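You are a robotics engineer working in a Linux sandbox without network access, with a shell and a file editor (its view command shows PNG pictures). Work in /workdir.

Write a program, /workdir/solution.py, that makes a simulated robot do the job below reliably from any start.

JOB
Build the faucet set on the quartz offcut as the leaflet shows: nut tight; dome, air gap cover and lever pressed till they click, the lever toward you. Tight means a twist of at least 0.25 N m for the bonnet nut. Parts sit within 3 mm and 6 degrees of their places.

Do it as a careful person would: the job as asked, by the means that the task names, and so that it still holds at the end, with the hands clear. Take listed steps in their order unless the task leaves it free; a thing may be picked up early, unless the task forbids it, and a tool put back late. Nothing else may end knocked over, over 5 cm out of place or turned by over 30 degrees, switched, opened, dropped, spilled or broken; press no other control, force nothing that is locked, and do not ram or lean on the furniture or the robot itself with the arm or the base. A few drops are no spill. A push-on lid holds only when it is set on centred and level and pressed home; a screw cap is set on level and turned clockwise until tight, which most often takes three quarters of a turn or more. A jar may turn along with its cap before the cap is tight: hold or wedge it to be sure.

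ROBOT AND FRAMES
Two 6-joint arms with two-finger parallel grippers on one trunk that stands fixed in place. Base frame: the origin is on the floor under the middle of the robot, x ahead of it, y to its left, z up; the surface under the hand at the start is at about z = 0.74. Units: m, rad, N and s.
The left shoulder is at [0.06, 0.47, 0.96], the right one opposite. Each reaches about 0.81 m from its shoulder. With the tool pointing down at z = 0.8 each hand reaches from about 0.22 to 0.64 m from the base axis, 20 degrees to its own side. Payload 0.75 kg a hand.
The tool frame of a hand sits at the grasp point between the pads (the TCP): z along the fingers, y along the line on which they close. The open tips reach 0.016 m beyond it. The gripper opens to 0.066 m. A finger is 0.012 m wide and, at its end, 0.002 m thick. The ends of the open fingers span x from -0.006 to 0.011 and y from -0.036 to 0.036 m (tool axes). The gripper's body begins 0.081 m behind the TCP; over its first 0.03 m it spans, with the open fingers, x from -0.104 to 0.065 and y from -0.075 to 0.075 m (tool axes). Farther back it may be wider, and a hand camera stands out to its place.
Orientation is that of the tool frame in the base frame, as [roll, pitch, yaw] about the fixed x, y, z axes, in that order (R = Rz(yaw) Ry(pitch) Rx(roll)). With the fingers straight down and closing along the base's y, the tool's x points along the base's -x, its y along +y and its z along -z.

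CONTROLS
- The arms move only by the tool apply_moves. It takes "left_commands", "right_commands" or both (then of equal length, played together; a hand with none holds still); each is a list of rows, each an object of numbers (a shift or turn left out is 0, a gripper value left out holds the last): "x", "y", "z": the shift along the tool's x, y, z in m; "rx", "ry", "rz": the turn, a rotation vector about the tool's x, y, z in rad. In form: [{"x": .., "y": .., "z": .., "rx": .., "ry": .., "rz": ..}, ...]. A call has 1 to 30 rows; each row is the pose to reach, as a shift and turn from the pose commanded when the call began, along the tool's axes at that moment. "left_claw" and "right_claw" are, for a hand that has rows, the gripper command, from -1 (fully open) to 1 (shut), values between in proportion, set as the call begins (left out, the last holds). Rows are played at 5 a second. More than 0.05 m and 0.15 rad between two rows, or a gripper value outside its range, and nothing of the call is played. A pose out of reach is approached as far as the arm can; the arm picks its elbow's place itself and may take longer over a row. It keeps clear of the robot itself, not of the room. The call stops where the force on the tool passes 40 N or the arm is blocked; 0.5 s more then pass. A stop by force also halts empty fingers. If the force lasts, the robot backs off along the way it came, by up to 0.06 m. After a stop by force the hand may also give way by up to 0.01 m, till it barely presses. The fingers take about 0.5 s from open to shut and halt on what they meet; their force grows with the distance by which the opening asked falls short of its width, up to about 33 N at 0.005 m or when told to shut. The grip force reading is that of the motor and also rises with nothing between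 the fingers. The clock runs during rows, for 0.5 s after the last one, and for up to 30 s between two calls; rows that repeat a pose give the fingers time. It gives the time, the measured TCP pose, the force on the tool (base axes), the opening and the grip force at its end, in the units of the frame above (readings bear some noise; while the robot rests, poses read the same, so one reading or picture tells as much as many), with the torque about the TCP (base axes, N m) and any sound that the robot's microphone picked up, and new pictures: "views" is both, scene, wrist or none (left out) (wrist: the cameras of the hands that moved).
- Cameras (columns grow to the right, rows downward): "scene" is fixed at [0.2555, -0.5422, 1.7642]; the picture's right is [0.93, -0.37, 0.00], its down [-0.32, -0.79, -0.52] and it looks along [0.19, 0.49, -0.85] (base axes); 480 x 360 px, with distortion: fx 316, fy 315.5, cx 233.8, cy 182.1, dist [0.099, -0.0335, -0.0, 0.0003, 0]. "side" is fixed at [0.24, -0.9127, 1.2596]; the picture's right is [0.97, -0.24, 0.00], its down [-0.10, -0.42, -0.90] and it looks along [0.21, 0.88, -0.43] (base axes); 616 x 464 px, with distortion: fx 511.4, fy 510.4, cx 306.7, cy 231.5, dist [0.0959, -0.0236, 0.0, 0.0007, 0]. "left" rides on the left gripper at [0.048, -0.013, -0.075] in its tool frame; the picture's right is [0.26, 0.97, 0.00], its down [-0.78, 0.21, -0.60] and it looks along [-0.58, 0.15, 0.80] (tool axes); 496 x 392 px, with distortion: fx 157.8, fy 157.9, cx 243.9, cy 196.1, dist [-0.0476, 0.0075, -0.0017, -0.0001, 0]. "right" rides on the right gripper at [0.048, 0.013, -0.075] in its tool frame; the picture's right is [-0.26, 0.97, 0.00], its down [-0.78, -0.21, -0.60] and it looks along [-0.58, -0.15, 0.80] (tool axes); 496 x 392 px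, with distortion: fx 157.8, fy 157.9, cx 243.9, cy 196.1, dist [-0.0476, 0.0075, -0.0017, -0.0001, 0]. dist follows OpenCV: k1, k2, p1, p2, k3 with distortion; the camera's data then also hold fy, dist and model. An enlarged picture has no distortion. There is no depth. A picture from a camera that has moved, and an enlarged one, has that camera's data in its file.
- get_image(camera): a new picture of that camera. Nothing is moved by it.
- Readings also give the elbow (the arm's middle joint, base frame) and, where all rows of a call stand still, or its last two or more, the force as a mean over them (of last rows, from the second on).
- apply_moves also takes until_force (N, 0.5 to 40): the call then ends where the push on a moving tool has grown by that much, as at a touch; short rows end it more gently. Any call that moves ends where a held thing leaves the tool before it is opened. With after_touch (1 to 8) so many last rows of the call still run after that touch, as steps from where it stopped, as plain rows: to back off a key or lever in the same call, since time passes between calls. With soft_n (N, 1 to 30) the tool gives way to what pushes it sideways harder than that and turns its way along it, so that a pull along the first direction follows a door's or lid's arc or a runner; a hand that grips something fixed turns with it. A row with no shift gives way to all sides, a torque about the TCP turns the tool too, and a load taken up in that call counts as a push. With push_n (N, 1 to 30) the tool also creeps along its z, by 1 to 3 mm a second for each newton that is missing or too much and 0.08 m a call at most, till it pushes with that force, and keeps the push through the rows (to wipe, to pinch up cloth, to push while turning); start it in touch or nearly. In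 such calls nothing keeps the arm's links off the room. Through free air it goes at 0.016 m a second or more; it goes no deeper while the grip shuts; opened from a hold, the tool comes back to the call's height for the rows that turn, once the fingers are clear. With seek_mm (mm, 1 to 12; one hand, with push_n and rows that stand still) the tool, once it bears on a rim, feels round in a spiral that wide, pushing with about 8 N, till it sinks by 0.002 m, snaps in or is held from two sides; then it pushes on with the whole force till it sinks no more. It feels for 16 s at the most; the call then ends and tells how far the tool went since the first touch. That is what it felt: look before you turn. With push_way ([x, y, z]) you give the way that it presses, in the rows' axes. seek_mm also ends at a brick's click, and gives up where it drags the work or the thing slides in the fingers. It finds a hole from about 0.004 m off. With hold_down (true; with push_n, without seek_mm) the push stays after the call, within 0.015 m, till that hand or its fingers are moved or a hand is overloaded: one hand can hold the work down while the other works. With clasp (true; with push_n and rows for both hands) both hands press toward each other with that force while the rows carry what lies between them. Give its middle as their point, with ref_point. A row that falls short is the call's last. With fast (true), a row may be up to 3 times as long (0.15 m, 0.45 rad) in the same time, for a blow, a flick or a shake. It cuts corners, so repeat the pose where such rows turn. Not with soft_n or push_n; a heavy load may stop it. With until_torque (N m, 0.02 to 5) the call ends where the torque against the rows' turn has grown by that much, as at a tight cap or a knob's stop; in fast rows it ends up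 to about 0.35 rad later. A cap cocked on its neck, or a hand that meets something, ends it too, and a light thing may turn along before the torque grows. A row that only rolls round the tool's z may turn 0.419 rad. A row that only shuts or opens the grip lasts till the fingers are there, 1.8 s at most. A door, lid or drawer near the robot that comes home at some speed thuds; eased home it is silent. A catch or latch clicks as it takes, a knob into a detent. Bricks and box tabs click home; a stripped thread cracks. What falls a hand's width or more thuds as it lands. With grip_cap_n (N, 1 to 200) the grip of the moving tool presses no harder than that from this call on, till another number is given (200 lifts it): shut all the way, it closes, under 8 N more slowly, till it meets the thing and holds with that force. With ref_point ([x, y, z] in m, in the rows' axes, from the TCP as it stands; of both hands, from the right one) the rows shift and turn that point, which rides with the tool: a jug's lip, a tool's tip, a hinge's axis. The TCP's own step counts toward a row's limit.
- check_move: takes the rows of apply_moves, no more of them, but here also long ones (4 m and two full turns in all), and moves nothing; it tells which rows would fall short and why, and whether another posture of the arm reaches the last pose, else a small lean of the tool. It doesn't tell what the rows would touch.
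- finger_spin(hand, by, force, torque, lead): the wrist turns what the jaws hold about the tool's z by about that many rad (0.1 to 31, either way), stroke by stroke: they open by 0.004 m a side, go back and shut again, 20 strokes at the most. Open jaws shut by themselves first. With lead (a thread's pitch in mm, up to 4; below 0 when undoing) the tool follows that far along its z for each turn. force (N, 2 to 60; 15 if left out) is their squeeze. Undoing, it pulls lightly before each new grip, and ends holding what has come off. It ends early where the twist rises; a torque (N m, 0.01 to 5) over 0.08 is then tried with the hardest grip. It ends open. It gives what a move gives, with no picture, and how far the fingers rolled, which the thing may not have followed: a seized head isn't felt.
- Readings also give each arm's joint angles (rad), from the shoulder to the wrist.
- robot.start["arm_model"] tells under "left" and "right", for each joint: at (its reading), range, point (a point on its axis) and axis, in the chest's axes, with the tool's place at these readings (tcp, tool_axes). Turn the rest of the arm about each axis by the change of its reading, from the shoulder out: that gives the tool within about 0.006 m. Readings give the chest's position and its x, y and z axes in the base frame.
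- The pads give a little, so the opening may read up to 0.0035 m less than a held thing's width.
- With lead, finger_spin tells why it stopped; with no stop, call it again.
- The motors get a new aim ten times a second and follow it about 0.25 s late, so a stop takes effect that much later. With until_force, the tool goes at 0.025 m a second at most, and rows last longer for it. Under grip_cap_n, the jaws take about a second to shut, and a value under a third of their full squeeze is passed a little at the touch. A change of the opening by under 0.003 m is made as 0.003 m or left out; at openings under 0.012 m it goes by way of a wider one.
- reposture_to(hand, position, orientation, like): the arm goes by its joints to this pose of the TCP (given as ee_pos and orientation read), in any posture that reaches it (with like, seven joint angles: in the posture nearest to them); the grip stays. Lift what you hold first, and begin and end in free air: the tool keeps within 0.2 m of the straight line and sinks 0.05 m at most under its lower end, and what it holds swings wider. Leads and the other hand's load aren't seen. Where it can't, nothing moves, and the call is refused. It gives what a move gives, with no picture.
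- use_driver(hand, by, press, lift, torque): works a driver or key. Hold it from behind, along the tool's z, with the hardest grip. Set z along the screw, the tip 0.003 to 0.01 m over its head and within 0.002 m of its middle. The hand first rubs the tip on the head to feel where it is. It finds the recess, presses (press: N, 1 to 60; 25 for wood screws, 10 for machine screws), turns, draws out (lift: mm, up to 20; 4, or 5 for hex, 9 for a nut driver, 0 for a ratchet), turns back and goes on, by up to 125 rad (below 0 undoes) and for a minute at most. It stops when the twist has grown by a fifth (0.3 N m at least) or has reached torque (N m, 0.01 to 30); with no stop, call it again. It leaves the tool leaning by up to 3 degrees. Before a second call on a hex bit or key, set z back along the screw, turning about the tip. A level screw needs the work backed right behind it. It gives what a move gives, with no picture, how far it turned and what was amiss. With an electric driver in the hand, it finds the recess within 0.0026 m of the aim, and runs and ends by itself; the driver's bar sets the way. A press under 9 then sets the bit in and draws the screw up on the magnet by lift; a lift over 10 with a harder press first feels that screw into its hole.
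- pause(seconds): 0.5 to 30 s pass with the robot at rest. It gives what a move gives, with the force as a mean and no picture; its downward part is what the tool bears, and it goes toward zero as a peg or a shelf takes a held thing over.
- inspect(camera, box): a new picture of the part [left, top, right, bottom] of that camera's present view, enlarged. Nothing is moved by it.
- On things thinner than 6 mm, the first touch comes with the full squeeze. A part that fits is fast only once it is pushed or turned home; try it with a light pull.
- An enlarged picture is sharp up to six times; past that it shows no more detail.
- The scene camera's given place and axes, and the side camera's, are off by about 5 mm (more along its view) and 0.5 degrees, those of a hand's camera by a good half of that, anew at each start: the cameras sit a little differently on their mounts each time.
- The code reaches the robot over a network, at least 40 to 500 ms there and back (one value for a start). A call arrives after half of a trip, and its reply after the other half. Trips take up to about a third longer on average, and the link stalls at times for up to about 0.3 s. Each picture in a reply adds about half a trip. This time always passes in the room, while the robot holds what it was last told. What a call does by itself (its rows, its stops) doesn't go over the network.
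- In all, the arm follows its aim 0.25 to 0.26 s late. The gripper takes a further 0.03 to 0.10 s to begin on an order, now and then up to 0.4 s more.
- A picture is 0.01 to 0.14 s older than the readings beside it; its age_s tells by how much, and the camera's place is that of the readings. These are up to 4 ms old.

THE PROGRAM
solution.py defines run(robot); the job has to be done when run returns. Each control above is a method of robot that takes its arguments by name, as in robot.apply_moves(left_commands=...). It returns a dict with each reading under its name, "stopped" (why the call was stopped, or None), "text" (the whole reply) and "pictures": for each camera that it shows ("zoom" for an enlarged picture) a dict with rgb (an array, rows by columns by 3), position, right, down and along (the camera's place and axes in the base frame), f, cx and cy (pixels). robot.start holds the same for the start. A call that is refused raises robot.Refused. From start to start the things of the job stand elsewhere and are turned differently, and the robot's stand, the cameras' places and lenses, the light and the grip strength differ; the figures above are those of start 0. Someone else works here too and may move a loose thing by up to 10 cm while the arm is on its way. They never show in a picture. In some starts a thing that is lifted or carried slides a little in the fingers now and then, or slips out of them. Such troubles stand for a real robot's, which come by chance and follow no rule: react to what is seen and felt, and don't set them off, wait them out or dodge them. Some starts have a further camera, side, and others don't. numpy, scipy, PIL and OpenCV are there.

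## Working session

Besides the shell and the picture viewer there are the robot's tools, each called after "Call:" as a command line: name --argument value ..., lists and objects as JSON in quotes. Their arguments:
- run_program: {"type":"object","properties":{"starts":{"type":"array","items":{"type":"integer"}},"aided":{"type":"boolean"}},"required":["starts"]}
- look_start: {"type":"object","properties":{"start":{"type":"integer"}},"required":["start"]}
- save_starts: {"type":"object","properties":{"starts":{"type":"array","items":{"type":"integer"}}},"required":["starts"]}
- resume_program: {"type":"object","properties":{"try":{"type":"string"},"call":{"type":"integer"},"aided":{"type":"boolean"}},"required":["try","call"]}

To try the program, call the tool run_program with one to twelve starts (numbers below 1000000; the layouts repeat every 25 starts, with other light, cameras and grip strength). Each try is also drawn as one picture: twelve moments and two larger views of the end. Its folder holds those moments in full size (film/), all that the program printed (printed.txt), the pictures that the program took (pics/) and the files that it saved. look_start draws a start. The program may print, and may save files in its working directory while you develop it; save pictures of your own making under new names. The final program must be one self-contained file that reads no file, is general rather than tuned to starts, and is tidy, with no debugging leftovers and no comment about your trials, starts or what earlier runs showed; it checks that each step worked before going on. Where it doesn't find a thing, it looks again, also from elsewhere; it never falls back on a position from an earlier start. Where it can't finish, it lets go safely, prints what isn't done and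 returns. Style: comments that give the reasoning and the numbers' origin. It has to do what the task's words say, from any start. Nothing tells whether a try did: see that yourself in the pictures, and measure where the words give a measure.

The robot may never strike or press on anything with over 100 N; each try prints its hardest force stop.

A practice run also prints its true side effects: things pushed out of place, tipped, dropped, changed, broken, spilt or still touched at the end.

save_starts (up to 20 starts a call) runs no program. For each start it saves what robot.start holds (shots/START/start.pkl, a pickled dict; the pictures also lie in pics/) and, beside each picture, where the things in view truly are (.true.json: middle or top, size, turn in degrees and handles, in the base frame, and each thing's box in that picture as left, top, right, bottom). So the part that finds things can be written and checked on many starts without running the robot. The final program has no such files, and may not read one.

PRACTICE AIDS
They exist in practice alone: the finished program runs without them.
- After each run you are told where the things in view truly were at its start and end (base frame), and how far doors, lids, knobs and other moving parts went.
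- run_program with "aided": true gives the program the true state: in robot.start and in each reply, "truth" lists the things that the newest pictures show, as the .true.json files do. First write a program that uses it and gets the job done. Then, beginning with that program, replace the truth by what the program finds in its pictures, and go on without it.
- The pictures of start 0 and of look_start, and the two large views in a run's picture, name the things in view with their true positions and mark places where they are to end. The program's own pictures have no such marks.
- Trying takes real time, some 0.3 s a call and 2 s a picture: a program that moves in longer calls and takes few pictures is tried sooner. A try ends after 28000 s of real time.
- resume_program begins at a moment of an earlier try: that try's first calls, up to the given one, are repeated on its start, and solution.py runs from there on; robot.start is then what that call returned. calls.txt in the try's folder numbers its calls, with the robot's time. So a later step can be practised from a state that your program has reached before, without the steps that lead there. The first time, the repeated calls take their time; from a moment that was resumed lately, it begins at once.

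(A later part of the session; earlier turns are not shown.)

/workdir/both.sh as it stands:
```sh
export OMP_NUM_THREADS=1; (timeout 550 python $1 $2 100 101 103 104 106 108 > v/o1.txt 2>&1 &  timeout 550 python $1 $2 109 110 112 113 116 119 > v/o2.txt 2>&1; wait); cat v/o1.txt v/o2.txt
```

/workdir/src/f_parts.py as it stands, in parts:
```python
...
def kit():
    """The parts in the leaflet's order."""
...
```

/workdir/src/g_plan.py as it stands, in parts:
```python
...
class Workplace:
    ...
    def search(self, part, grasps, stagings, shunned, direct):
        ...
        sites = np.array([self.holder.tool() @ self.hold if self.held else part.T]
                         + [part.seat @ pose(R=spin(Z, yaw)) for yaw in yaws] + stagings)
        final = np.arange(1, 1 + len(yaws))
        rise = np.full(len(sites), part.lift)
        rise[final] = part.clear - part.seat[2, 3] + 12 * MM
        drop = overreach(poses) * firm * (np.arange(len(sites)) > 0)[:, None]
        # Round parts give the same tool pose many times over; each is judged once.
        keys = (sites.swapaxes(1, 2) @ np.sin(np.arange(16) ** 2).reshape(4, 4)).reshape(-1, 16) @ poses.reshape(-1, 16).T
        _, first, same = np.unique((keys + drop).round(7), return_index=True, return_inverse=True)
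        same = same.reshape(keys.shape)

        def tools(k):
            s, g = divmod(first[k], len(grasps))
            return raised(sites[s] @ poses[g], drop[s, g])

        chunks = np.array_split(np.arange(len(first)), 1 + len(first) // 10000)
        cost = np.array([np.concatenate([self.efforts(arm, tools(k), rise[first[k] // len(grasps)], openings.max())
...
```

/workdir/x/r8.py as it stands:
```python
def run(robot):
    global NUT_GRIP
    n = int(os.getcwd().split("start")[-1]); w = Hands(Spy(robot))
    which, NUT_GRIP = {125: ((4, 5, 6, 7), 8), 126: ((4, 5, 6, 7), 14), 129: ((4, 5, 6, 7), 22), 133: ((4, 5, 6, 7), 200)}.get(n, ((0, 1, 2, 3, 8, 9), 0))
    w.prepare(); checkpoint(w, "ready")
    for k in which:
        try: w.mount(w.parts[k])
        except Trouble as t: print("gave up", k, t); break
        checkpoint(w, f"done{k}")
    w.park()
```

```bash
cd /workdir; sed -i 's/(keys + drop).round(7)/(keys + drop).round(11)/' src/g_plan.py; bash both.sh t3.py 2>&1 | sed "s/'', //g; s/\.0,/,/g" | grep -E "start|pump|cover|cartr|TROU|MB" | cut -c1-200; cat > t.py <<'E'
import resource,time
def mb(t): print(t,resource.getrusage(0).ru_maxrss//1000, round(time.process_time(),1))
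import numpy,cv2; mb('np cv2')
from scipy.spatial import ConvexHull; from scipy.spatial.transform import Rotation; mb('scipy')
from dev import *; mb('src')
k=kit(); mb('kit')
E
python t.py
```

```text
014_start100
  air gap cover legs=2 11s [('right', 30, 29, [-205, 80.0], -14, (0.1), (0.2)), ('left', 21, 21, [0, 95.0], -59, (0.1), (0.4))]
  soap pump legs=1 5s [('right', 23, 70, [0, -95.0], 105, (0.4), (3.3))] swivel -105
  MB 135
014_start101
  soap pump legs=2 9s [('right', 15, 12, [-169, 82.0], -105, (0.5), (0.1)), ('right', 27, 70, [0, -95.0], 90, (0.1), (3.4))] swivel -90
  MB 149
014_start103
  air gap cover legs=2 12s [('right', 11, 11, [-205, 80.0], -75, (0.0), (0.1)), ('left', 21, 21, [0, 95.0], -135, (0.1), (0.4))]
  soap pump legs=1 4s [('right', 28, 70, [0, -95.0], 90, (0.6), (3.1))] swivel -90
  MB 152
014_start104
  cartridge legs=2 5s [('right', 34, 58, [-204, -81.0], -29, (0.4), (0.4)), ('right', 37, 37, [0, 0.0], 0, (0.4), (0.4))]
  air gap cover legs=2 10s [('right', 12, 11, [-205, 80.0], 45, (0.0), (0.0)), ('left', 21, 21, [0, 95.0], -14, (0.1), (0.4))]
  soap pump legs=2 8s [('right', 'makeshift', 21, 27, [-72, -236.0], 0, (2.0), (1.1)), ('right', 27, 70, [0, -95.0], 90, (0.1), (3.1))] swivel -90
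  MB 153
014_start106
  cartridge legs=2 5s [('right', 3, 2, [-169, -123.0], -93, (0.0), (0.0)), ('left', 40, 51, [0, 0.0], 0, (0.7), (0.5))]
  air gap cover legs=2 11s [('right', 0, 0, [-205, -80.0], -150, (0.0), (0.0)), ('left', 11, 11, [0, 95.0], -135, (0.0), (0.4))]
  soap pump legs=2 10s [('right', 18, 12, [-169, -118.0], -105, (0.1), (0.1)), ('right', 27, 70, [0, -95.0], 90, (0.1), (3.0))] swivel -90
  MB 155
014_start108
  dome legs=1 0s  TROUBLE no grip brings the dome to its seat
  air gap cover legs=2 11s [('right', 12, 11, [-205, 80.0], 75, (0.0), (0.0)), ('left', 21, 21, [0, 95.0], 14, (0.1), (0.4))]
  soap pump legs=2 8s [('right', 9, 18, [-128, -324.0], 180, (0.1), (0.1)), ('right', 27, 70, [0, -95.0], 90, (0.1), (3.1))] swivel -90
  MB 155
014_start109
  soap pump legs=2 9s [('right', 4, 7, [-169, 82.0], -105, (0.1), (0.1)), ('right', 27, 70, [0, -95.0], 90, (0.1), (3.4))] swivel -90
  MB 131
014_start110
  air gap cover legs=2 12s [('right', 4, 4, [-179, -78.0], -85, (0.0), (0.0)), ('left', 36, 58, [0, 95.0], -105, (0.2), (0.7))]
  soap pump legs=1 4s [('right', 23, 70, [0, -95.0], 90, (0.1), (3.1))] swivel -90
  MB 153
014_start112
  air gap cover legs=2 11s [('right', 1, 0, [-205, -80.0], 150, (0.0), (0.0)), ('left', 11, 11, [0, 95.0], -165, (0.0), (0.4))]
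  soap pump legs=1 4s [('right', 35, 58, [0, -95.0], 90, (1.0), (3.4))] swivel -90
  MB 153
014_start113
  air gap cover legs=2 14s [('right', 'makeshift', 44, 38, [-230, 87.0], 74, (5.0), (2.0)), ('left', 25, 90, [0, 95.0], -59, (0.1), (1.5))]
  MB 153
014_start116
  soap pump legs=2 10s [('right', 2, 7, [-169, 82.0], -105, (0.1), (0.1)), ('right', 27, 70, [0, -95.0], 90, (0.1), (3.4))] swivel -90
  MB 153
014_start119
  cartridge legs=2 11s [('right', 44, 44, [-205, -78.0], 90, (0.5), (0.5)), ('right', 37, 37, [0, 0.0], 0, (0.4), (0.4))]
  air gap cover legs=2 11s [('right', 11, 11, [-205, 80.0], -165, (0.0), (0.1)), ('left', 21, 21, [0, 95.0], -119, (0.1), (0.4))]
  soap pump legs=1 4s [('right', 21, 70, [0, -95.0], 105, (0.2), (3.3))] swivel -105
  MB 153
np cv2 43 0.2
scipy 78 0.5
src 100 0.9
kit 107 4.2
```

Call:
run_program --starts '[125,126,129,133,128,131,134,135,138,141,144]' --aided true

```text
start 125: the program ran to its end; ended at 1041 s after 528 calls; force stops 0; side effects: none; picture: runs/015_start125/film.png
truly, at the start (base frame, m): base ring middle [0.45, 0.2, 0.764], turned -90.0 degrees; bearing ring middle [0.45, 0.285, 0.762], turned -90.0 degrees; swivel spout middle [0.651, 0.36, 0.773], turned 129.0 degrees; bearing ring middle [0.45, 0.37, 0.762], turned -90.0 degrees; faucet cartridge middle [0.378, -0.137, 0.788], turned -14.0 degrees; soap pump middle [0.575, -0.282, 0.762], turned -133.0 degrees; bonnet nut middle [0.39, -0.292, 0.764], turned -85.0 degrees; dome cover middle [0.378, -0.388, 0.759], turned 113.0 degrees; faucet lever middle [0.605, -0.23, 0.775], turned -90.0 degrees; air gap cover middle [0.687, -0.33, 0.778], turned -166.0 degrees; quartz offcut middle [0.525, -0.015, 0.817], turned -90.0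 degrees; faucet kit board middle [0.535, -0.015, 0.769], turned -90.0 degrees
truly, at the end (base frame, m): base ring middle [0.45, 0.2, 0.764], turned -90.0 degrees; bearing ring middle [0.45, 0.285, 0.762], turned -90.0 degrees; swivel spout middle [0.651, 0.359, 0.773], turned 129.0 degrees; bearing ring middle [0.45, 0.37, 0.762], turned -90.0 degrees; faucet cartridge middle [0.522, -0.015, 0.895], turned -90.0 degrees; soap pump middle [0.575, -0.282, 0.762], turned -133.0 degrees; bonnet nut middle [0.524, -0.016, 0.887], turned 33.0 degrees; dome cover middle [0.524, -0.016, 0.906], turned -147.0 degrees; faucet lever middle [0.485, -0.015, 0.932], turned -90.0 degrees; air gap cover middle [0.687, -0.33, 0.778], turned -166.0 degrees; purple t-shirt middle [0.487, -0.608, 0.784], its own corners (two of the hem, then the upper outer ends) [[0.495, -0.702, 0.743], [0.469, -0.598, 0.742], [0.616, -0.689, 0.752], [0.428, -0.677, 0.741]], the middle of its top edge [0.519, -0.498, 0.745], 12% lying open; polishing cloth middle [0.499, 0.525, 0.766], its own corners [[0.557, 0.601, 0.744], [0.515, 0.505, 0.742], [0.404, 0.599, 0.744], [0.6, 0.477, 0.751]], 21% lying open

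start 126: the program ran to its end; ended at 617 s after 301 calls; force stops 0; side effects: none; picture: runs/015_start126/film.png
truly, at the start (base frame, m): base ring middle [0.5, 0.1, 0.764], turned -90.0 degrees; bearing ring middle [0.5, 0.185, 0.762], turned -90.0 degrees; swivel spout middle [0.647, 0.219, 0.778], turned 154.0 degrees; bearing ring middle [0.5, 0.27, 0.762], turned -90.0 degrees; faucet cartridge middle [0.439, -0.181, 0.788], turned 9.0 degrees; soap pump middle [0.618, -0.388, 0.762], turned 37.0 degrees; bonnet nut middle [0.45, -0.379, 0.764], turned -164.0 degrees; dome cover middle [0.419, -0.462, 0.757], turned -103.0 degrees; faucet lever middle [0.63, -0.317, 0.77], turned 76.0 degrees; air gap cover middle [0.698, -0.498, 0.778], turned 113.0 degrees; quartz offcut middle [0.575, -0.115, 0.817], turned -90.0 degrees; faucet kit board middle [0.585, -0.115, 0.769], turned -90.0 degrees
truly, at the end (base frame, m): base ring middle [0.5, 0.1, 0.764], turned -90.0 degrees; bearing ring middle [0.5, 0.185, 0.762], turned -90.0 degrees; swivel spout middle [0.647, 0.219, 0.778], turned 154.0 degrees; bearing ring middle [0.5, 0.27, 0.762], turned -90.0 degrees; faucet cartridge middle [0.552, -0.127, 0.895], turned -99.0 degrees; soap pump middle [0.618, -0.388, 0.762], turned 37.0 degrees; bonnet nut middle [0.554, -0.127, 0.887], turned -94.0 degrees; dome cover middle [0.418, -0.463, 0.757], turned -104.0 degrees; faucet lever middle [0.63, -0.318, 0.77], turned 76.0 degrees; air gap cover middle [0.698, -0.498, 0.778], turned 113.0 degrees; polishing cloth middle [0.549, 0.425, 0.766], its own corners [[0.607, 0.501, 0.744], [0.565, 0.405, 0.742], [0.454, 0.499, 0.744], [0.65, 0.377, 0.751]], 21% lying open; purple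 t-shirt middle [0.537, -0.708, 0.784], its own corners (two of the hem, then the upper outer ends) [[0.545, -0.802, 0.743], [0.519, -0.698, 0.742], [0.666, -0.789, 0.752], [0.478, -0.777, 0.741]], the middle of its top edge [0.569, -0.598, 0.745], 12% lying open
gave up 5 the nut isn't where it was

start 129: the program crashed; ended at 224 s after 89 calls; force stops 0; side effects: none; picture: runs/015_start129/film.png
truly, at the start (base frame, m): base ring middle [0.45, 0.2, 0.764], turned -90.0 degrees; bearing ring middle [0.45, 0.285, 0.762], turned -90.0 degrees; swivel spout middle [0.595, 0.283, 0.795], turned 180.0 degrees; bearing ring middle [0.45, 0.37, 0.762], turned -90.0 degrees; faucet cartridge middle [0.295, -0.268, 0.756], turned -84.0 degrees; soap pump middle [0.666, -0.304, 0.757], turned 128.0 degrees; bonnet nut middle [0.42, -0.141, 0.764], turned 98.0 degrees; dome cover middle [0.469, -0.428, 0.759], turned -52.0 degrees; faucet lever middle [0.605, -0.23, 0.775], turned -90.0 degrees; air gap cover middle [0.64, -0.369, 0.778], turned 12.0 degrees; purple t-shirt middle [0.487, -0.608, 0.784], its own corners (two of the hem, then the upper outer ends) [[0.495, -0.702, 0.743], [0.469, -0.598, 0.742], [0.616, -0.689, 0.752], [0.428, -0.677, 0.741]], the middle of its top edge [0.519, -0.498, 0.745], 12% lying open; quartz offcut middle [0.525, -0.015, 0.817], turned -90.0 degrees; faucet kit board middle [0.535, -0.015, 0.769], turned -90.0 degrees
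truly, at the end (base frame, m): base ring middle [0.45, 0.2, 0.764], turned -90.0 degrees; bearing ring middle [0.45, 0.285, 0.762], turned -90.0 degrees; swivel spout middle [0.595, 0.283, 0.795], turned 180.0 degrees; bearing ring middle [0.45, 0.37, 0.762], turned -90.0 degrees; faucet cartridge middle [0.295, -0.268, 0.756], turned -84.0 degrees; soap pump middle [0.666, -0.304, 0.757], turned 128.0 degrees; bonnet nut middle [0.42, -0.141, 0.764], turned 98.0 degrees; dome cover middle [0.469, -0.428, 0.759], turned -52.0 degrees; faucet lever middle [0.605, -0.23, 0.775], turned -90.0 degrees; air gap cover middle [0.64, -0.369, 0.778], turned 12.0 degrees; quartz offcut middle [0.525, -0.015, 0.817], turned -90.0 degrees; faucet kit board middle [0.535, -0.015, 0.769], turned -90.0 degrees; polishing cloth middle [0.499, 0.525, 0.766], its own corners [[0.557, 0.601, 0.744], [0.515, 0.505, 0.742], [0.404, 0.599, 0.744], [0.6, 0.477, 0.751]], 21% lying open; purple t-shirt middle [0.487, -0.608, 0.784], its own corners (two of the hem, then the upper outer ends) [[0.495, -0.702, 0.743], [0.469, -0.598, 0.742], [0.616, -0.689, 0.752], [0.428, -0.677, 0.741]], the middle of its top edge [0.519, -0.498, 0.745], 12% lying open
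Traceback (most recent call last):
  File "solution.py", line 1938, in mount
    self.pick(arm, part, grasp)
    ~~~~~~~~~^^^^^^^^^^^^^^^^^^
  File "solution.py", line 1749, in pick
    self.shut(arm, part, grasp)
    ~~~~~~~~~^^^^^^^^^^^^^^^^^^
  File "solution.py", line 1745, in shut
    self.check_grip(arm, part, grasp)
    ~~~~~~~~~~~~~~~^^^^^^^^^^^^^^^^^^
  File "solution.py", line 1740, in check_grip
    raise Trouble(f"the {part.name} isn't properly between the fingers")
<run_path>.Trouble: the cartridge isn't properly between the fingers

During handling of the above exception, another exception occurred:

Traceback (most recent call last):
  File "solution.py", line 2034, in run
    try: w.mount(w.parts[k])
         ~~~~~~~^^^^^^^^^^^^
  File "solution.py", line 1954, in mount
    self.recover()
    ~~~~~~~~~~~~^^
  File "solution.py", line 1915, in recover
    arm.synchronise()
    ~~~~~~~~~~~~~~~^^
  File "solution.py", line 781, in synchronise
    self.take(self.robot.reposture_to(hand=self.side, position=T[:3, 3].tolist(),
              ~~~~~~~~~~~~~~~~~~~~~~~^^^^^^^^^^^^^^^^^^^^^^^^^^^^^^^^^^^^^^^^^^^^
  File "solution.py", line 2003, in call
    t = time.time(); r = getattr(s.robot, name)(**kw); CALLS[0] += 1
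                         ~~~~~~~~~~~~~~~~~~~~~~^^^^^^
Refused: it found no way there; nothing moved

start 133: the program crashed; ended at 301 s after 129 calls; force stops 0; side effects: none; picture: runs/015_start133/film.png
truly, at the start (base frame, m): base ring middle [0.45, 0.2, 0.764], turned -90.0 degrees; bearing ring middle [0.45, 0.285, 0.762], turned -90.0 degrees; swivel spout middle [0.637, 0.329, 0.773], turned 71.0 degrees; bearing ring middle [0.45, 0.37, 0.762], turned -90.0 degrees; faucet cartridge middle [0.315, -0.245, 0.758], turned 90.0 degrees; soap pump middle [0.589, -0.432, 0.771], turned 71.0 degrees; bonnet nut middle [0.361, -0.119, 0.76], turned -88.0 degrees; dome cover middle [0.41, -0.441, 0.759], turned 70.0 degrees; faucet lever middle [0.605, -0.23, 0.775], turned -90.0 degrees; air gap cover middle [0.654, -0.433, 0.778], turned 127.0 degrees; quartz offcut middle [0.525, -0.015, 0.817], turned -90.0 degrees; faucet kit board middle [0.535, -0.015, 0.769], turned -90.0 degrees
truly, at the end (base frame, m): base ring middle [0.45, 0.2, 0.764], turned -90.0 degrees; bearing ring middle [0.45, 0.285, 0.762], turned -90.0 degrees; swivel spout middle [0.637, 0.329, 0.773], turned 71.0 degrees; bearing ring middle [0.45, 0.37, 0.762], turned -90.0 degrees; faucet cartridge middle [0.315, -0.245, 0.758], turned 90.0 degrees; soap pump middle [0.589, -0.432, 0.771], turned 71.0 degrees; bonnet nut middle [0.361, -0.119, 0.76], turned -88.0 degrees; dome cover middle [0.41, -0.441, 0.759], turned 70.0 degrees; faucet lever middle [0.605, -0.23, 0.775], turned -90.0 degrees; air gap cover middle [0.654, -0.433, 0.778], turned 127.0 degrees; quartz offcut middle [0.525, -0.015, 0.817], turned -90.0 degrees; faucet kit board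 middle [0.535, -0.015, 0.769], turned -90.0 degrees; polishing cloth middle [0.499, 0.525, 0.766], its own corners [[0.557, 0.601, 0.744], [0.515, 0.505, 0.742], [0.404, 0.599, 0.744], [0.6, 0.477, 0.751]], 21% lying open; purple t-shirt middle [0.487, -0.608, 0.784], its own corners (two of the hem, then the upper outer ends) [[0.495, -0.702, 0.743], [0.469, -0.598, 0.742], [0.616, -0.689, 0.752], [0.428, -0.677, 0.741]], the middle of its top edge [0.519, -0.498, 0.745], 12% lying open
Traceback (most recent call last):
  File "solution.py", line 1938, in mount
    self.pick(arm, part, grasp)
    ~~~~~~~~~^^^^^^^^^^^^^^^^^^
  File "solution.py", line 1749, in pick
    self.shut(arm, part, grasp)
    ~~~~~~~~~^^^^^^^^^^^^^^^^^^
  File "solution.py", line 1745, in shut
    self.check_grip(arm, part, grasp)
    ~~~~~~~~~~~~~~~^^^^^^^^^^^^^^^^^^
  File "solution.py", line 1740, in check_grip
    raise Trouble(f"the {part.name} isn't properly between the fingers")
<run_path>.Trouble: the cartridge isn't properly between the fingers

During handling of the above exception, another exception occurred:

Traceback (most recent call last):
  File "solution.py", line 2034, in run
    try: w.mount(w.parts[k])
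         ~~~~~~~^^^^^^^^^^^^
  File "solution.py", line 1954, in mount
    self.recover()
    ~~~~~~~~~~~~^^
  File "solution.py", line 1915, in recover
    arm.synchronise()
    ~~~~~~~~~~~~~~~^^
  File "solution.py", line 781, in synchronise
    self.take(self.robot.reposture_to(hand=self.side, position=T[:3, 3].tolist(),
              ~~~~~~~~~~~~~~~~~~~~~~~^^^^^^^^^^^^^^^^^^^^^^^^^^^^^^^^^^^^^^^^^^^^
  File "solution.py", line 2003, in call
    t = time.time(); r = getattr(s.robot, name)(**kw); CALLS[0] += 1
                         ~~~~~~~~~~~~~~~~~~~~~~^^^^^^
Refused: it found no way there; nothing moved

start 128: the program ran to its end; ended at 646 s after 299 calls; force stops 0; side effects: none; picture: runs/015_start128/film.png
truly, at the start (base frame, m): base ring middle [0.45, 0.2, 0.764], turned -90.0 degrees; bearing ring middle [0.45, 0.285, 0.762], turned -90.0 degrees; swivel spout middle [0.684, 0.267, 0.771], turned -114.0 degrees; bearing ring middle [0.45, 0.37, 0.762], turned -90.0 degrees; faucet cartridge middle [0.411, -0.157, 0.788], turned -70.0 degrees; soap pump middle [0.651, -0.448, 0.758], turned 80.0 degrees; bonnet nut middle [0.364, -0.259, 0.761], turned 76.0 degrees; dome cover middle [0.413, -0.366, 0.759], turned -157.0 degrees; faucet lever middle [0.638, -0.238, 0.772], turned 40.0 degrees; air gap cover middle [0.544, -0.425, 0.778], turned 95.0 degrees; quartz offcut middle [0.525, -0.015, 0.817], turned -90.0 degrees; faucet kit board middle [0.535, -0.015, 0.769], turned -90.0 degrees
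truly, at the end (base frame, m): base ring middle [0.524, -0.015, 0.812], turned -89.0 degrees; bearing ring middle [0.525, -0.015, 0.819], turned -172.0 degrees; swivel spout middle [0.444, 0.005, 0.862], turned -104.0 degrees; bearing ring middle [0.45, 0.37, 0.762], turned -90.0 degrees; faucet cartridge middle [0.411, -0.157, 0.788], turned -70.0 degrees; soap pump middle [0.651, -0.449, 0.758], turned 80.0 degrees; bonnet nut middle [0.363, -0.259, 0.761], turned 76.0 degrees; dome cover middle [0.413, -0.366, 0.759], turned -157.0 degrees; faucet lever middle [0.637, -0.239, 0.772], turned 39.0 degrees; air gap cover middle [0.544, -0.425, 0.778], turned 95.0 degrees; polishing cloth middle [0.499, 0.525, 0.766], its own corners [[0.557, 0.601, 0.744], [0.515, 0.505, 0.742], [0.404, 0.599, 0.744], [0.6, 0.477, 0.751]], 21% lying open; purple t-shirt middle [0.487, -0.608, 0.784], its own corners (two of the hem, then the upper outer ends) [[0.495, -0.702, 0.743], [0.469, -0.598, 0.742], [0.616, -0.689, 0.752], [0.428, -0.677, 0.741]], the middle of its top edge [0.519, -0.498, 0.745], 12% lying open
gave up 2 the spout isn't where it was

start 131: the program ran to its end; ended at 498 s after 251 calls; force stops 0; side effects: none; picture: runs/015_start131/film.png
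truly, at the start (base frame, m): base ring middle [0.45, 0.25, 0.764], turned -90.0 degrees; bearing ring middle [0.45, 0.335, 0.762], turned -90.0 degrees; swivel spout middle [0.595, 0.333, 0.795], turned 180.0 degrees; bearing ring middle [0.45, 0.42, 0.762], turned -90.0 degrees; faucet cartridge middle [0.277, -0.177, 0.759], turned 102.0 degrees; soap pump middle [0.649, -0.378, 0.761], turned 156.0 degrees; bonnet nut middle [0.416, -0.108, 0.764], turned 61.0 degrees; dome cover middle [0.477, -0.327, 0.759], turned 87.0 degrees; faucet lever middle [0.605, -0.179, 0.77], turned 93.0 degrees; air gap cover middle [0.561, -0.355, 0.778], turned 8.0 degrees; quartz offcut middle [0.525, 0.035, 0.817], turned -90.0 degrees; faucet kit board middle [0.535, 0.035, 0.769], turned -90.0 degrees
truly, at the end (base frame, m): base ring middle [0.45, 0.25, 0.764], turned -90.0 degrees; bearing ring middle [0.525, 0.035, 0.813], turned 117.0 degrees; swivel spout middle [0.595, 0.333, 0.795], turned 180.0 degrees; bearing ring middle [0.525, 0.035, 0.809], turned 169.0 degrees; faucet cartridge middle [0.277, -0.177, 0.759], turned 102.0 degrees; soap pump middle [0.649, -0.378, 0.761], turned 156.0 degrees; bonnet nut middle [0.416, -0.108, 0.764], turned 61.0 degrees; dome cover middle [0.477, -0.327, 0.759], turned 87.0 degrees; faucet lever middle [0.605, -0.179, 0.77], turned 93.0 degrees; air gap cover middle [0.561, -0.355, 0.778], turned 8.0 degrees; purple t-shirt middle [0.487, -0.558, 0.784], its own corners (two of the hem, then the upper outer ends) [[0.495, -0.652, 0.743], [0.469, -0.548, 0.742], [0.616, -0.639, 0.752], [0.428, -0.627, 0.741]], the middle of its top edge [0.519, -0.448, 0.745], 12% lying open; polishing cloth middle [0.499, 0.575, 0.766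], its own corners [[0.557, 0.651, 0.744], [0.515, 0.555, 0.742], [0.404, 0.649, 0.744], [0.6, 0.527, 0.751]], 21% lying open
gave up 1 the lower bearing ring isn't where it was

start 134: the program ran to its end; ended at 607 s after 299 calls; force stops 0; side effects: tap high is still touched; picture: runs/015_start134/film.png
truly, at the start (base frame, m): base ring middle [0.45, 0.1, 0.764], turned -90.0 degrees; bearing ring middle [0.45, 0.185, 0.762], turned -90.0 degrees; swivel spout middle [0.629, 0.246, 0.773], turned 76.0 degrees; bearing ring middle [0.45, 0.27, 0.762], turned -90.0 degrees; faucet cartridge middle [0.402, -0.284, 0.788], turned 134.0 degrees; soap pump middle [0.541, -0.428, 0.762], turned 92.0 degrees; bonnet nut middle [0.357, -0.362, 0.759], turned 8.0 degrees; dome cover middle [0.383, -0.487, 0.759], turned -115.0 degrees; faucet lever middle [0.605, -0.33, 0.775], turned -90.0 degrees; air gap cover middle [0.685, -0.413, 0.778], turned 22.0 degrees; quartz offcut middle [0.525, -0.115, 0.817], turned -90.0 degrees; faucet kit board middle [0.535, -0.115, 0.769], turned -90.0 degrees
truly, at the end (base frame, m): base ring middle [0.524, -0.115, 0.812], turned -150.0 degrees; bearing ring middle [0.525, -0.115, 0.819], turned 5.0 degrees; swivel spout middle [0.441, -0.115, 0.861], turned -90.0 degrees; bearing ring middle [0.309, 0.471, 1.07], turned -120.0 degrees; faucet cartridge middle [0.402, -0.284, 0.788], turned 134.0 degrees; soap pump middle [0.541, -0.428, 0.762], turned 92.0 degrees; bonnet nut middle [0.357, -0.362, 0.759], turned 8.0 degrees; dome cover middle [0.383, -0.487, 0.759], turned -115.0 degrees; faucet lever middle [0.605, -0.33, 0.775], turned -90.0 degrees; air gap cover middle [0.685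, -0.413, 0.778], turned 22.0 degrees; polishing cloth middle [0.499, 0.425, 0.766], its own corners [[0.557, 0.501, 0.744], [0.515, 0.405, 0.742], [0.404, 0.499, 0.744], [0.6, 0.377, 0.751]], 21% lying open; purple t-shirt middle [0.487, -0.708, 0.784], its own corners (two of the hem, then the upper outer ends) [[0.495, -0.802, 0.743], [0.469, -0.698, 0.742], [0.616, -0.789, 0.752], [0.428, -0.777, 0.741]], the middle of its top edge [0.519, -0.598, 0.745], 12% lying open
gave up 3 no grip brings the upper bearing ring to its seat

start 135: the program ran to its end; ended at 412 s after 234 calls; force stops 0; side effects: none; picture: runs/015_start135/film.png
truly, at the start (base frame, m): base ring middle [0.45, 0.2, 0.764], turned -90.0 degrees; bearing ring middle [0.45, 0.285, 0.762], turned -90.0 degrees; swivel spout middle [0.652, 0.267, 0.778], turned -3.0 degrees; bearing ring middle [0.45, 0.37, 0.762], turned -90.0 degrees; faucet cartridge middle [0.399, -0.128, 0.788], turned -146.0 degrees; soap pump middle [0.507, -0.32, 0.762], turned -138.0 degrees; bonnet nut middle [0.368, -0.279, 0.762], turned -86.0 degrees; dome cover middle [0.398, -0.446, 0.759], turned 50.0 degrees; faucet lever middle [0.605, -0.23, 0.775], turned -90.0 degrees; air gap cover middle [0.602, -0.492, 0.763], turned 179.0 degrees; quartz offcut middle [0.525, -0.015, 0.817], turned -90.0 degrees; faucet kit board middle [0.535, -0.015, 0.769], turned -90.0 degrees
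truly, at the end (base frame, m): base ring middle [0.321, -0.018, 0.745], turned 114.0 degrees; bearing ring middle [0.525, -0.015, 0.809], turned 132.0 degrees; swivel spout middle [0.652, 0.267, 0.778], turned -3.0 degrees; bearing ring middle [0.45, 0.37, 0.762], turned -90.0 degrees; faucet cartridge middle [0.399, -0.128, 0.788], turned -146.0 degrees; soap pump middle [0.507, -0.32, 0.762], turned -138.0 degrees; bonnet nut middle [0.368, -0.279, 0.762], turned -86.0 degrees; dome cover middle [0.398, -0.446, 0.759], turned 50.0 degrees; faucet lever middle [0.605, -0.23, 0.775], turned -90.0 degrees; air gap cover middle [0.602, -0.492, 0.763], turned 179.0 degrees; purple t-shirt middle [0.487, -0.608, 0.784], its own corners (two of the hem, then the upper outer ends) [[0.495, -0.702, 0.743], [0.469, -0.598, 0.742], [0.616, -0.689, 0.752], [0.428, -0.677, 0.741]], the middle of its top edge [0.519, -0.498, 0.745], 12% lying open; polishing cloth middle [0.499, 0.525, 0.766], its own corners [[0.557, 0.601, 0.744], [0.515, 0.505, 0.742], [0.404, 0.599, 0.744], [0.6, 0.477, 0.751]], 21% lying open
gave up 1 the lower bearing ring isn't where it was

start 138: the program ran to its end; ended at 800 s after 434 calls; force stops 0; side effects: none; picture: runs/015_start138/film.png
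truly, at the start (base frame, m): base ring middle [0.45, 0.2, 0.764], turned -90.0 degrees; bearing ring middle [0.45, 0.285, 0.762], turned -90.0 degrees; swivel spout middle [0.688, 0.231, 0.784], turned -79.0 degrees; bearing ring middle [0.45, 0.37, 0.762], turned -90.0 degrees; faucet cartridge middle [0.389, -0.07, 0.788], turned -13.0 degrees; soap pump middle [0.585, -0.447, 0.755], turned -109.0 degrees; bonnet nut middle [0.384, -0.16, 0.764], turned -159.0 degrees; dome cover middle [0.436, -0.362, 0.759], turned -173.0 degrees; faucet lever middle [0.568, -0.267, 0.77], turned 5.0 degrees; air gap cover middle [0.737, -0.292, 0.762], turned 90.0 degrees; quartz offcut middle [0.525, -0.015, 0.817], turned -90.0 degrees; faucet kit board middle [0.535, -0.015, 0.769], turned -90.0 degrees
truly, at the end (base frame, m): base ring middle [0.518, -0.022, 0.812], turned -71.0 degrees; bearing ring middle [0.518, -0.022, 0.819], turned -146.0 degrees; swivel spout middle [0.434, -0.021, 0.861], turned -91.0 degrees; bearing ring middle [0.517, -0.022, 0.872], turned 179.0 degrees; faucet cartridge middle [0.388, -0.07, 0.788], turned -14.0 degrees; soap pump middle [0.584, -0.447, 0.755], turned -109.0 degrees; bonnet nut middle [0.384, -0.16, 0.764], turned -159.0 degrees; dome cover middle [0.436, -0.362, 0.759], turned -173.0 degrees; faucet lever middle [0.568, -0.267, 0.77], turned 5.0 degrees; air gap cover middle [0.737, -0.292, 0.762], turned 90.0 degrees; purple t-shirt middle [0.487, -0.608, 0.784], its own corners (two of the hem, then the upper outer ends) [[0.495, -0.702, 0.743], [0.469, -0.598, 0.742], [0.616, -0.689, 0.752], [0.428, -0.677, 0.741]], the middle of its top edge [0.519, -0.498, 0.745], 12% lying open; polishing cloth middle [0.499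, 0.525, 0.766], its own corners [[0.557, 0.601, 0.744], [0.515, 0.505, 0.742], [0.404, 0.599, 0.744], [0.6, 0.477, 0.751]], 21% lying open
gave up 8 no grip brings the air gap cover to its seat

start 141: the program ran to its end; ended at 612 s after 325 calls; force stops 0; side effects: tap spout is still touched; picture: runs/015_start141/film.png
truly, at the start (base frame, m): base ring middle [0.45, 0.1, 0.764], turned -90.0 degrees; bearing ring middle [0.45, 0.185, 0.762], turned -90.0 degrees; swivel spout middle [0.65, 0.157, 0.778], turned 170.0 degrees; bearing ring middle [0.45, 0.27, 0.762], turned -90.0 degrees; faucet cartridge middle [0.381, -0.189, 0.788], turned 110.0 degrees; soap pump middle [0.626, -0.363, 0.764], turned -124.0 degrees; bonnet nut middle [0.482, -0.386, 0.764], turned -169.0 degrees; dome cover middle [0.404, -0.541, 0.759], turned -176.0 degrees; faucet lever middle [0.651, -0.256, 0.77], turned 10.0 degrees; air gap cover middle [0.622, -0.592, 0.763], turned -170.0 degrees; quartz offcut middle [0.525, -0.115, 0.817], turned -90.0 degrees; faucet kit board middle [0.535, -0.115, 0.769], turned -90.0 degrees
truly, at the end (base frame, m): base ring middle [0.525, -0.115, 0.812], turned -142.0 degrees; bearing ring middle [0.525, -0.115, 0.819], turned 157.0 degrees; swivel spout middle [0.306, -0.556, 1.071], turned 0.0 degrees; bearing ring middle [0.45, 0.27, 0.762], turned -90.0 degrees; faucet cartridge middle [0.381, -0.191, 0.788], turned 110.0 degrees; soap pump middle [0.626, -0.363, 0.764], turned -125.0 degrees; bonnet nut middle [0.482, -0.386, 0.764], turned -169.0 degrees; dome cover middle [0.404, -0.541, 0.759], turned -176.0 degrees; faucet lever middle [0.651, -0.256, 0.77], turned 10.0 degrees; air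 gap cover middle [0.622, -0.592, 0.763], turned -170.0 degrees; polishing cloth middle [0.499, 0.425, 0.766], its own corners [[0.557, 0.501, 0.744], [0.515, 0.405, 0.742], [0.404, 0.499, 0.744], [0.6, 0.377, 0.751]], 21% lying open; purple t-shirt middle [0.487, -0.708, 0.784], its own corners (two of the hem, then the upper outer ends) [[0.495, -0.802, 0.743], [0.469, -0.698, 0.742], [0.616, -0.789, 0.752], [0.428, -0.777, 0.741]], the middle of its top edge [0.519, -0.598, 0.745], 12% lying open
gave up 2 the spout jams

start 144: the program ran to its end; ended at 701 s after 395 calls; force stops 0; side effects: none; picture: runs/015_start144/film.png
truly, at the start (base frame, m): base ring middle [0.45, 0.2, 0.764], turned -90.0 degrees; bearing ring middle [0.45, 0.285, 0.762], turned -90.0 degrees; swivel spout middle [0.557, 0.349, 0.773], turned 166.0 degrees; bearing ring middle [0.45, 0.37, 0.762], turned -90.0 degrees; faucet cartridge middle [0.387, -0.026, 0.788], turned 100.0 degrees; soap pump middle [0.59, -0.327, 0.762], turned -49.0 degrees; bonnet nut middle [0.392, -0.132, 0.764], turned 150.0 degrees; dome cover middle [0.361, -0.358, 0.755], turned -80.0 degrees; faucet lever middle [0.56, -0.217, 0.77], turned 99.0 degrees; air gap cover middle [0.542, -0.383, 0.778], turned 94.0 degrees; quartz offcut middle [0.525, -0.015, 0.817], turned -90.0 degrees; faucet kit board middle [0.535, -0.015, 0.769], turned -90.0 degrees
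truly, at the end (base frame, m): base ring middle [0.524, -0.015, 0.812], turned -73.0 degrees; bearing ring middle [0.525, -0.015, 0.872], turned -153.0 degrees; swivel spout middle [0.441, -0.015, 0.861], turned -90.0 degrees; bearing ring middle [0.525, -0.015, 0.819], turned -172.0 degrees; faucet cartridge middle [0.387, -0.026, 0.788], turned 100.0 degrees; soap pump middle [0.534, -0.137, 0.822], turned 18.0 degrees; bonnet nut middle [0.392, -0.132, 0.764], turned 151.0 degrees; dome cover middle [0.361, -0.358, 0.755], turned -80.0 degrees; faucet lever middle [0.559, -0.217, 0.77], turned 99.0 degrees; air gap cover middle [0.525, 0.08, 0.836], turned 75.0 degrees; purple t-shirt middle [0.487, -0.608, 0.784], its own corners (two of the hem, then the upper outer ends) [[0.495, -0.702, 0.743], [0.469, -0.598, 0.742], [0.616, -0.689, 0.752], [0.428, -0.677, 0.741]], the middle of its top edge [0.519, -0.498, 0.745], 12% lying open; polishing cloth middle [0.499, 0.525, 0.766], its own corners [[0.557, 0.601, 0.744], [0.515, 0.505, 0.742], [0.404, 0.599, 0.744], [0.6, 0.477, 0.751]], 21% lying open
gave up 9 the soap pump isn't where it was
```

```bash
cd /workdir && ls && wc -l src/*.py x/dbg.py x/r8.py && tail -3 v/mon.txt && ls runs | tail -30
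```

```text
base.py
both.sh
cal.pkl
dev.py
fv.py
lst.py
mk.py
mon.sh
mont.py
old
pics
runs
sh.py
shots
show.py
solution.py
src
st_poses.pkl
start0
t.py
t2.py
t3.py
t4.py
v
x
    97 src/a_geometry.py
   176 src/b_shapes.py
    93 src/c_models.py
   222 src/d_vision.py
   299 src/e_arm.py
   135 src/f_parts.py
   195 src/f_search.py
   256 src/g_plan.py
   227 src/h_eyes.py
   275 src/i_hands.py
    48 x/dbg.py
    10 x/r8.py
  2033 total
10:46:33 359 3625 0.12
10:46:43 347 3636 0.18
10:46:53 350 3634 0.15
011_start0
011_start1
012_start2
013_start2
013_start27
013_start52
013_start77
014_start100
014_start101
014_start103
014_start104
014_start106
014_start108
014_start109
014_start110
014_start112
014_start113
014_start116
014_start119
015_start125
015_start126
015_start128
015_start129
015_start131
015_start133
015_start134
015_start135
015_start138
015_start141
015_start144
```

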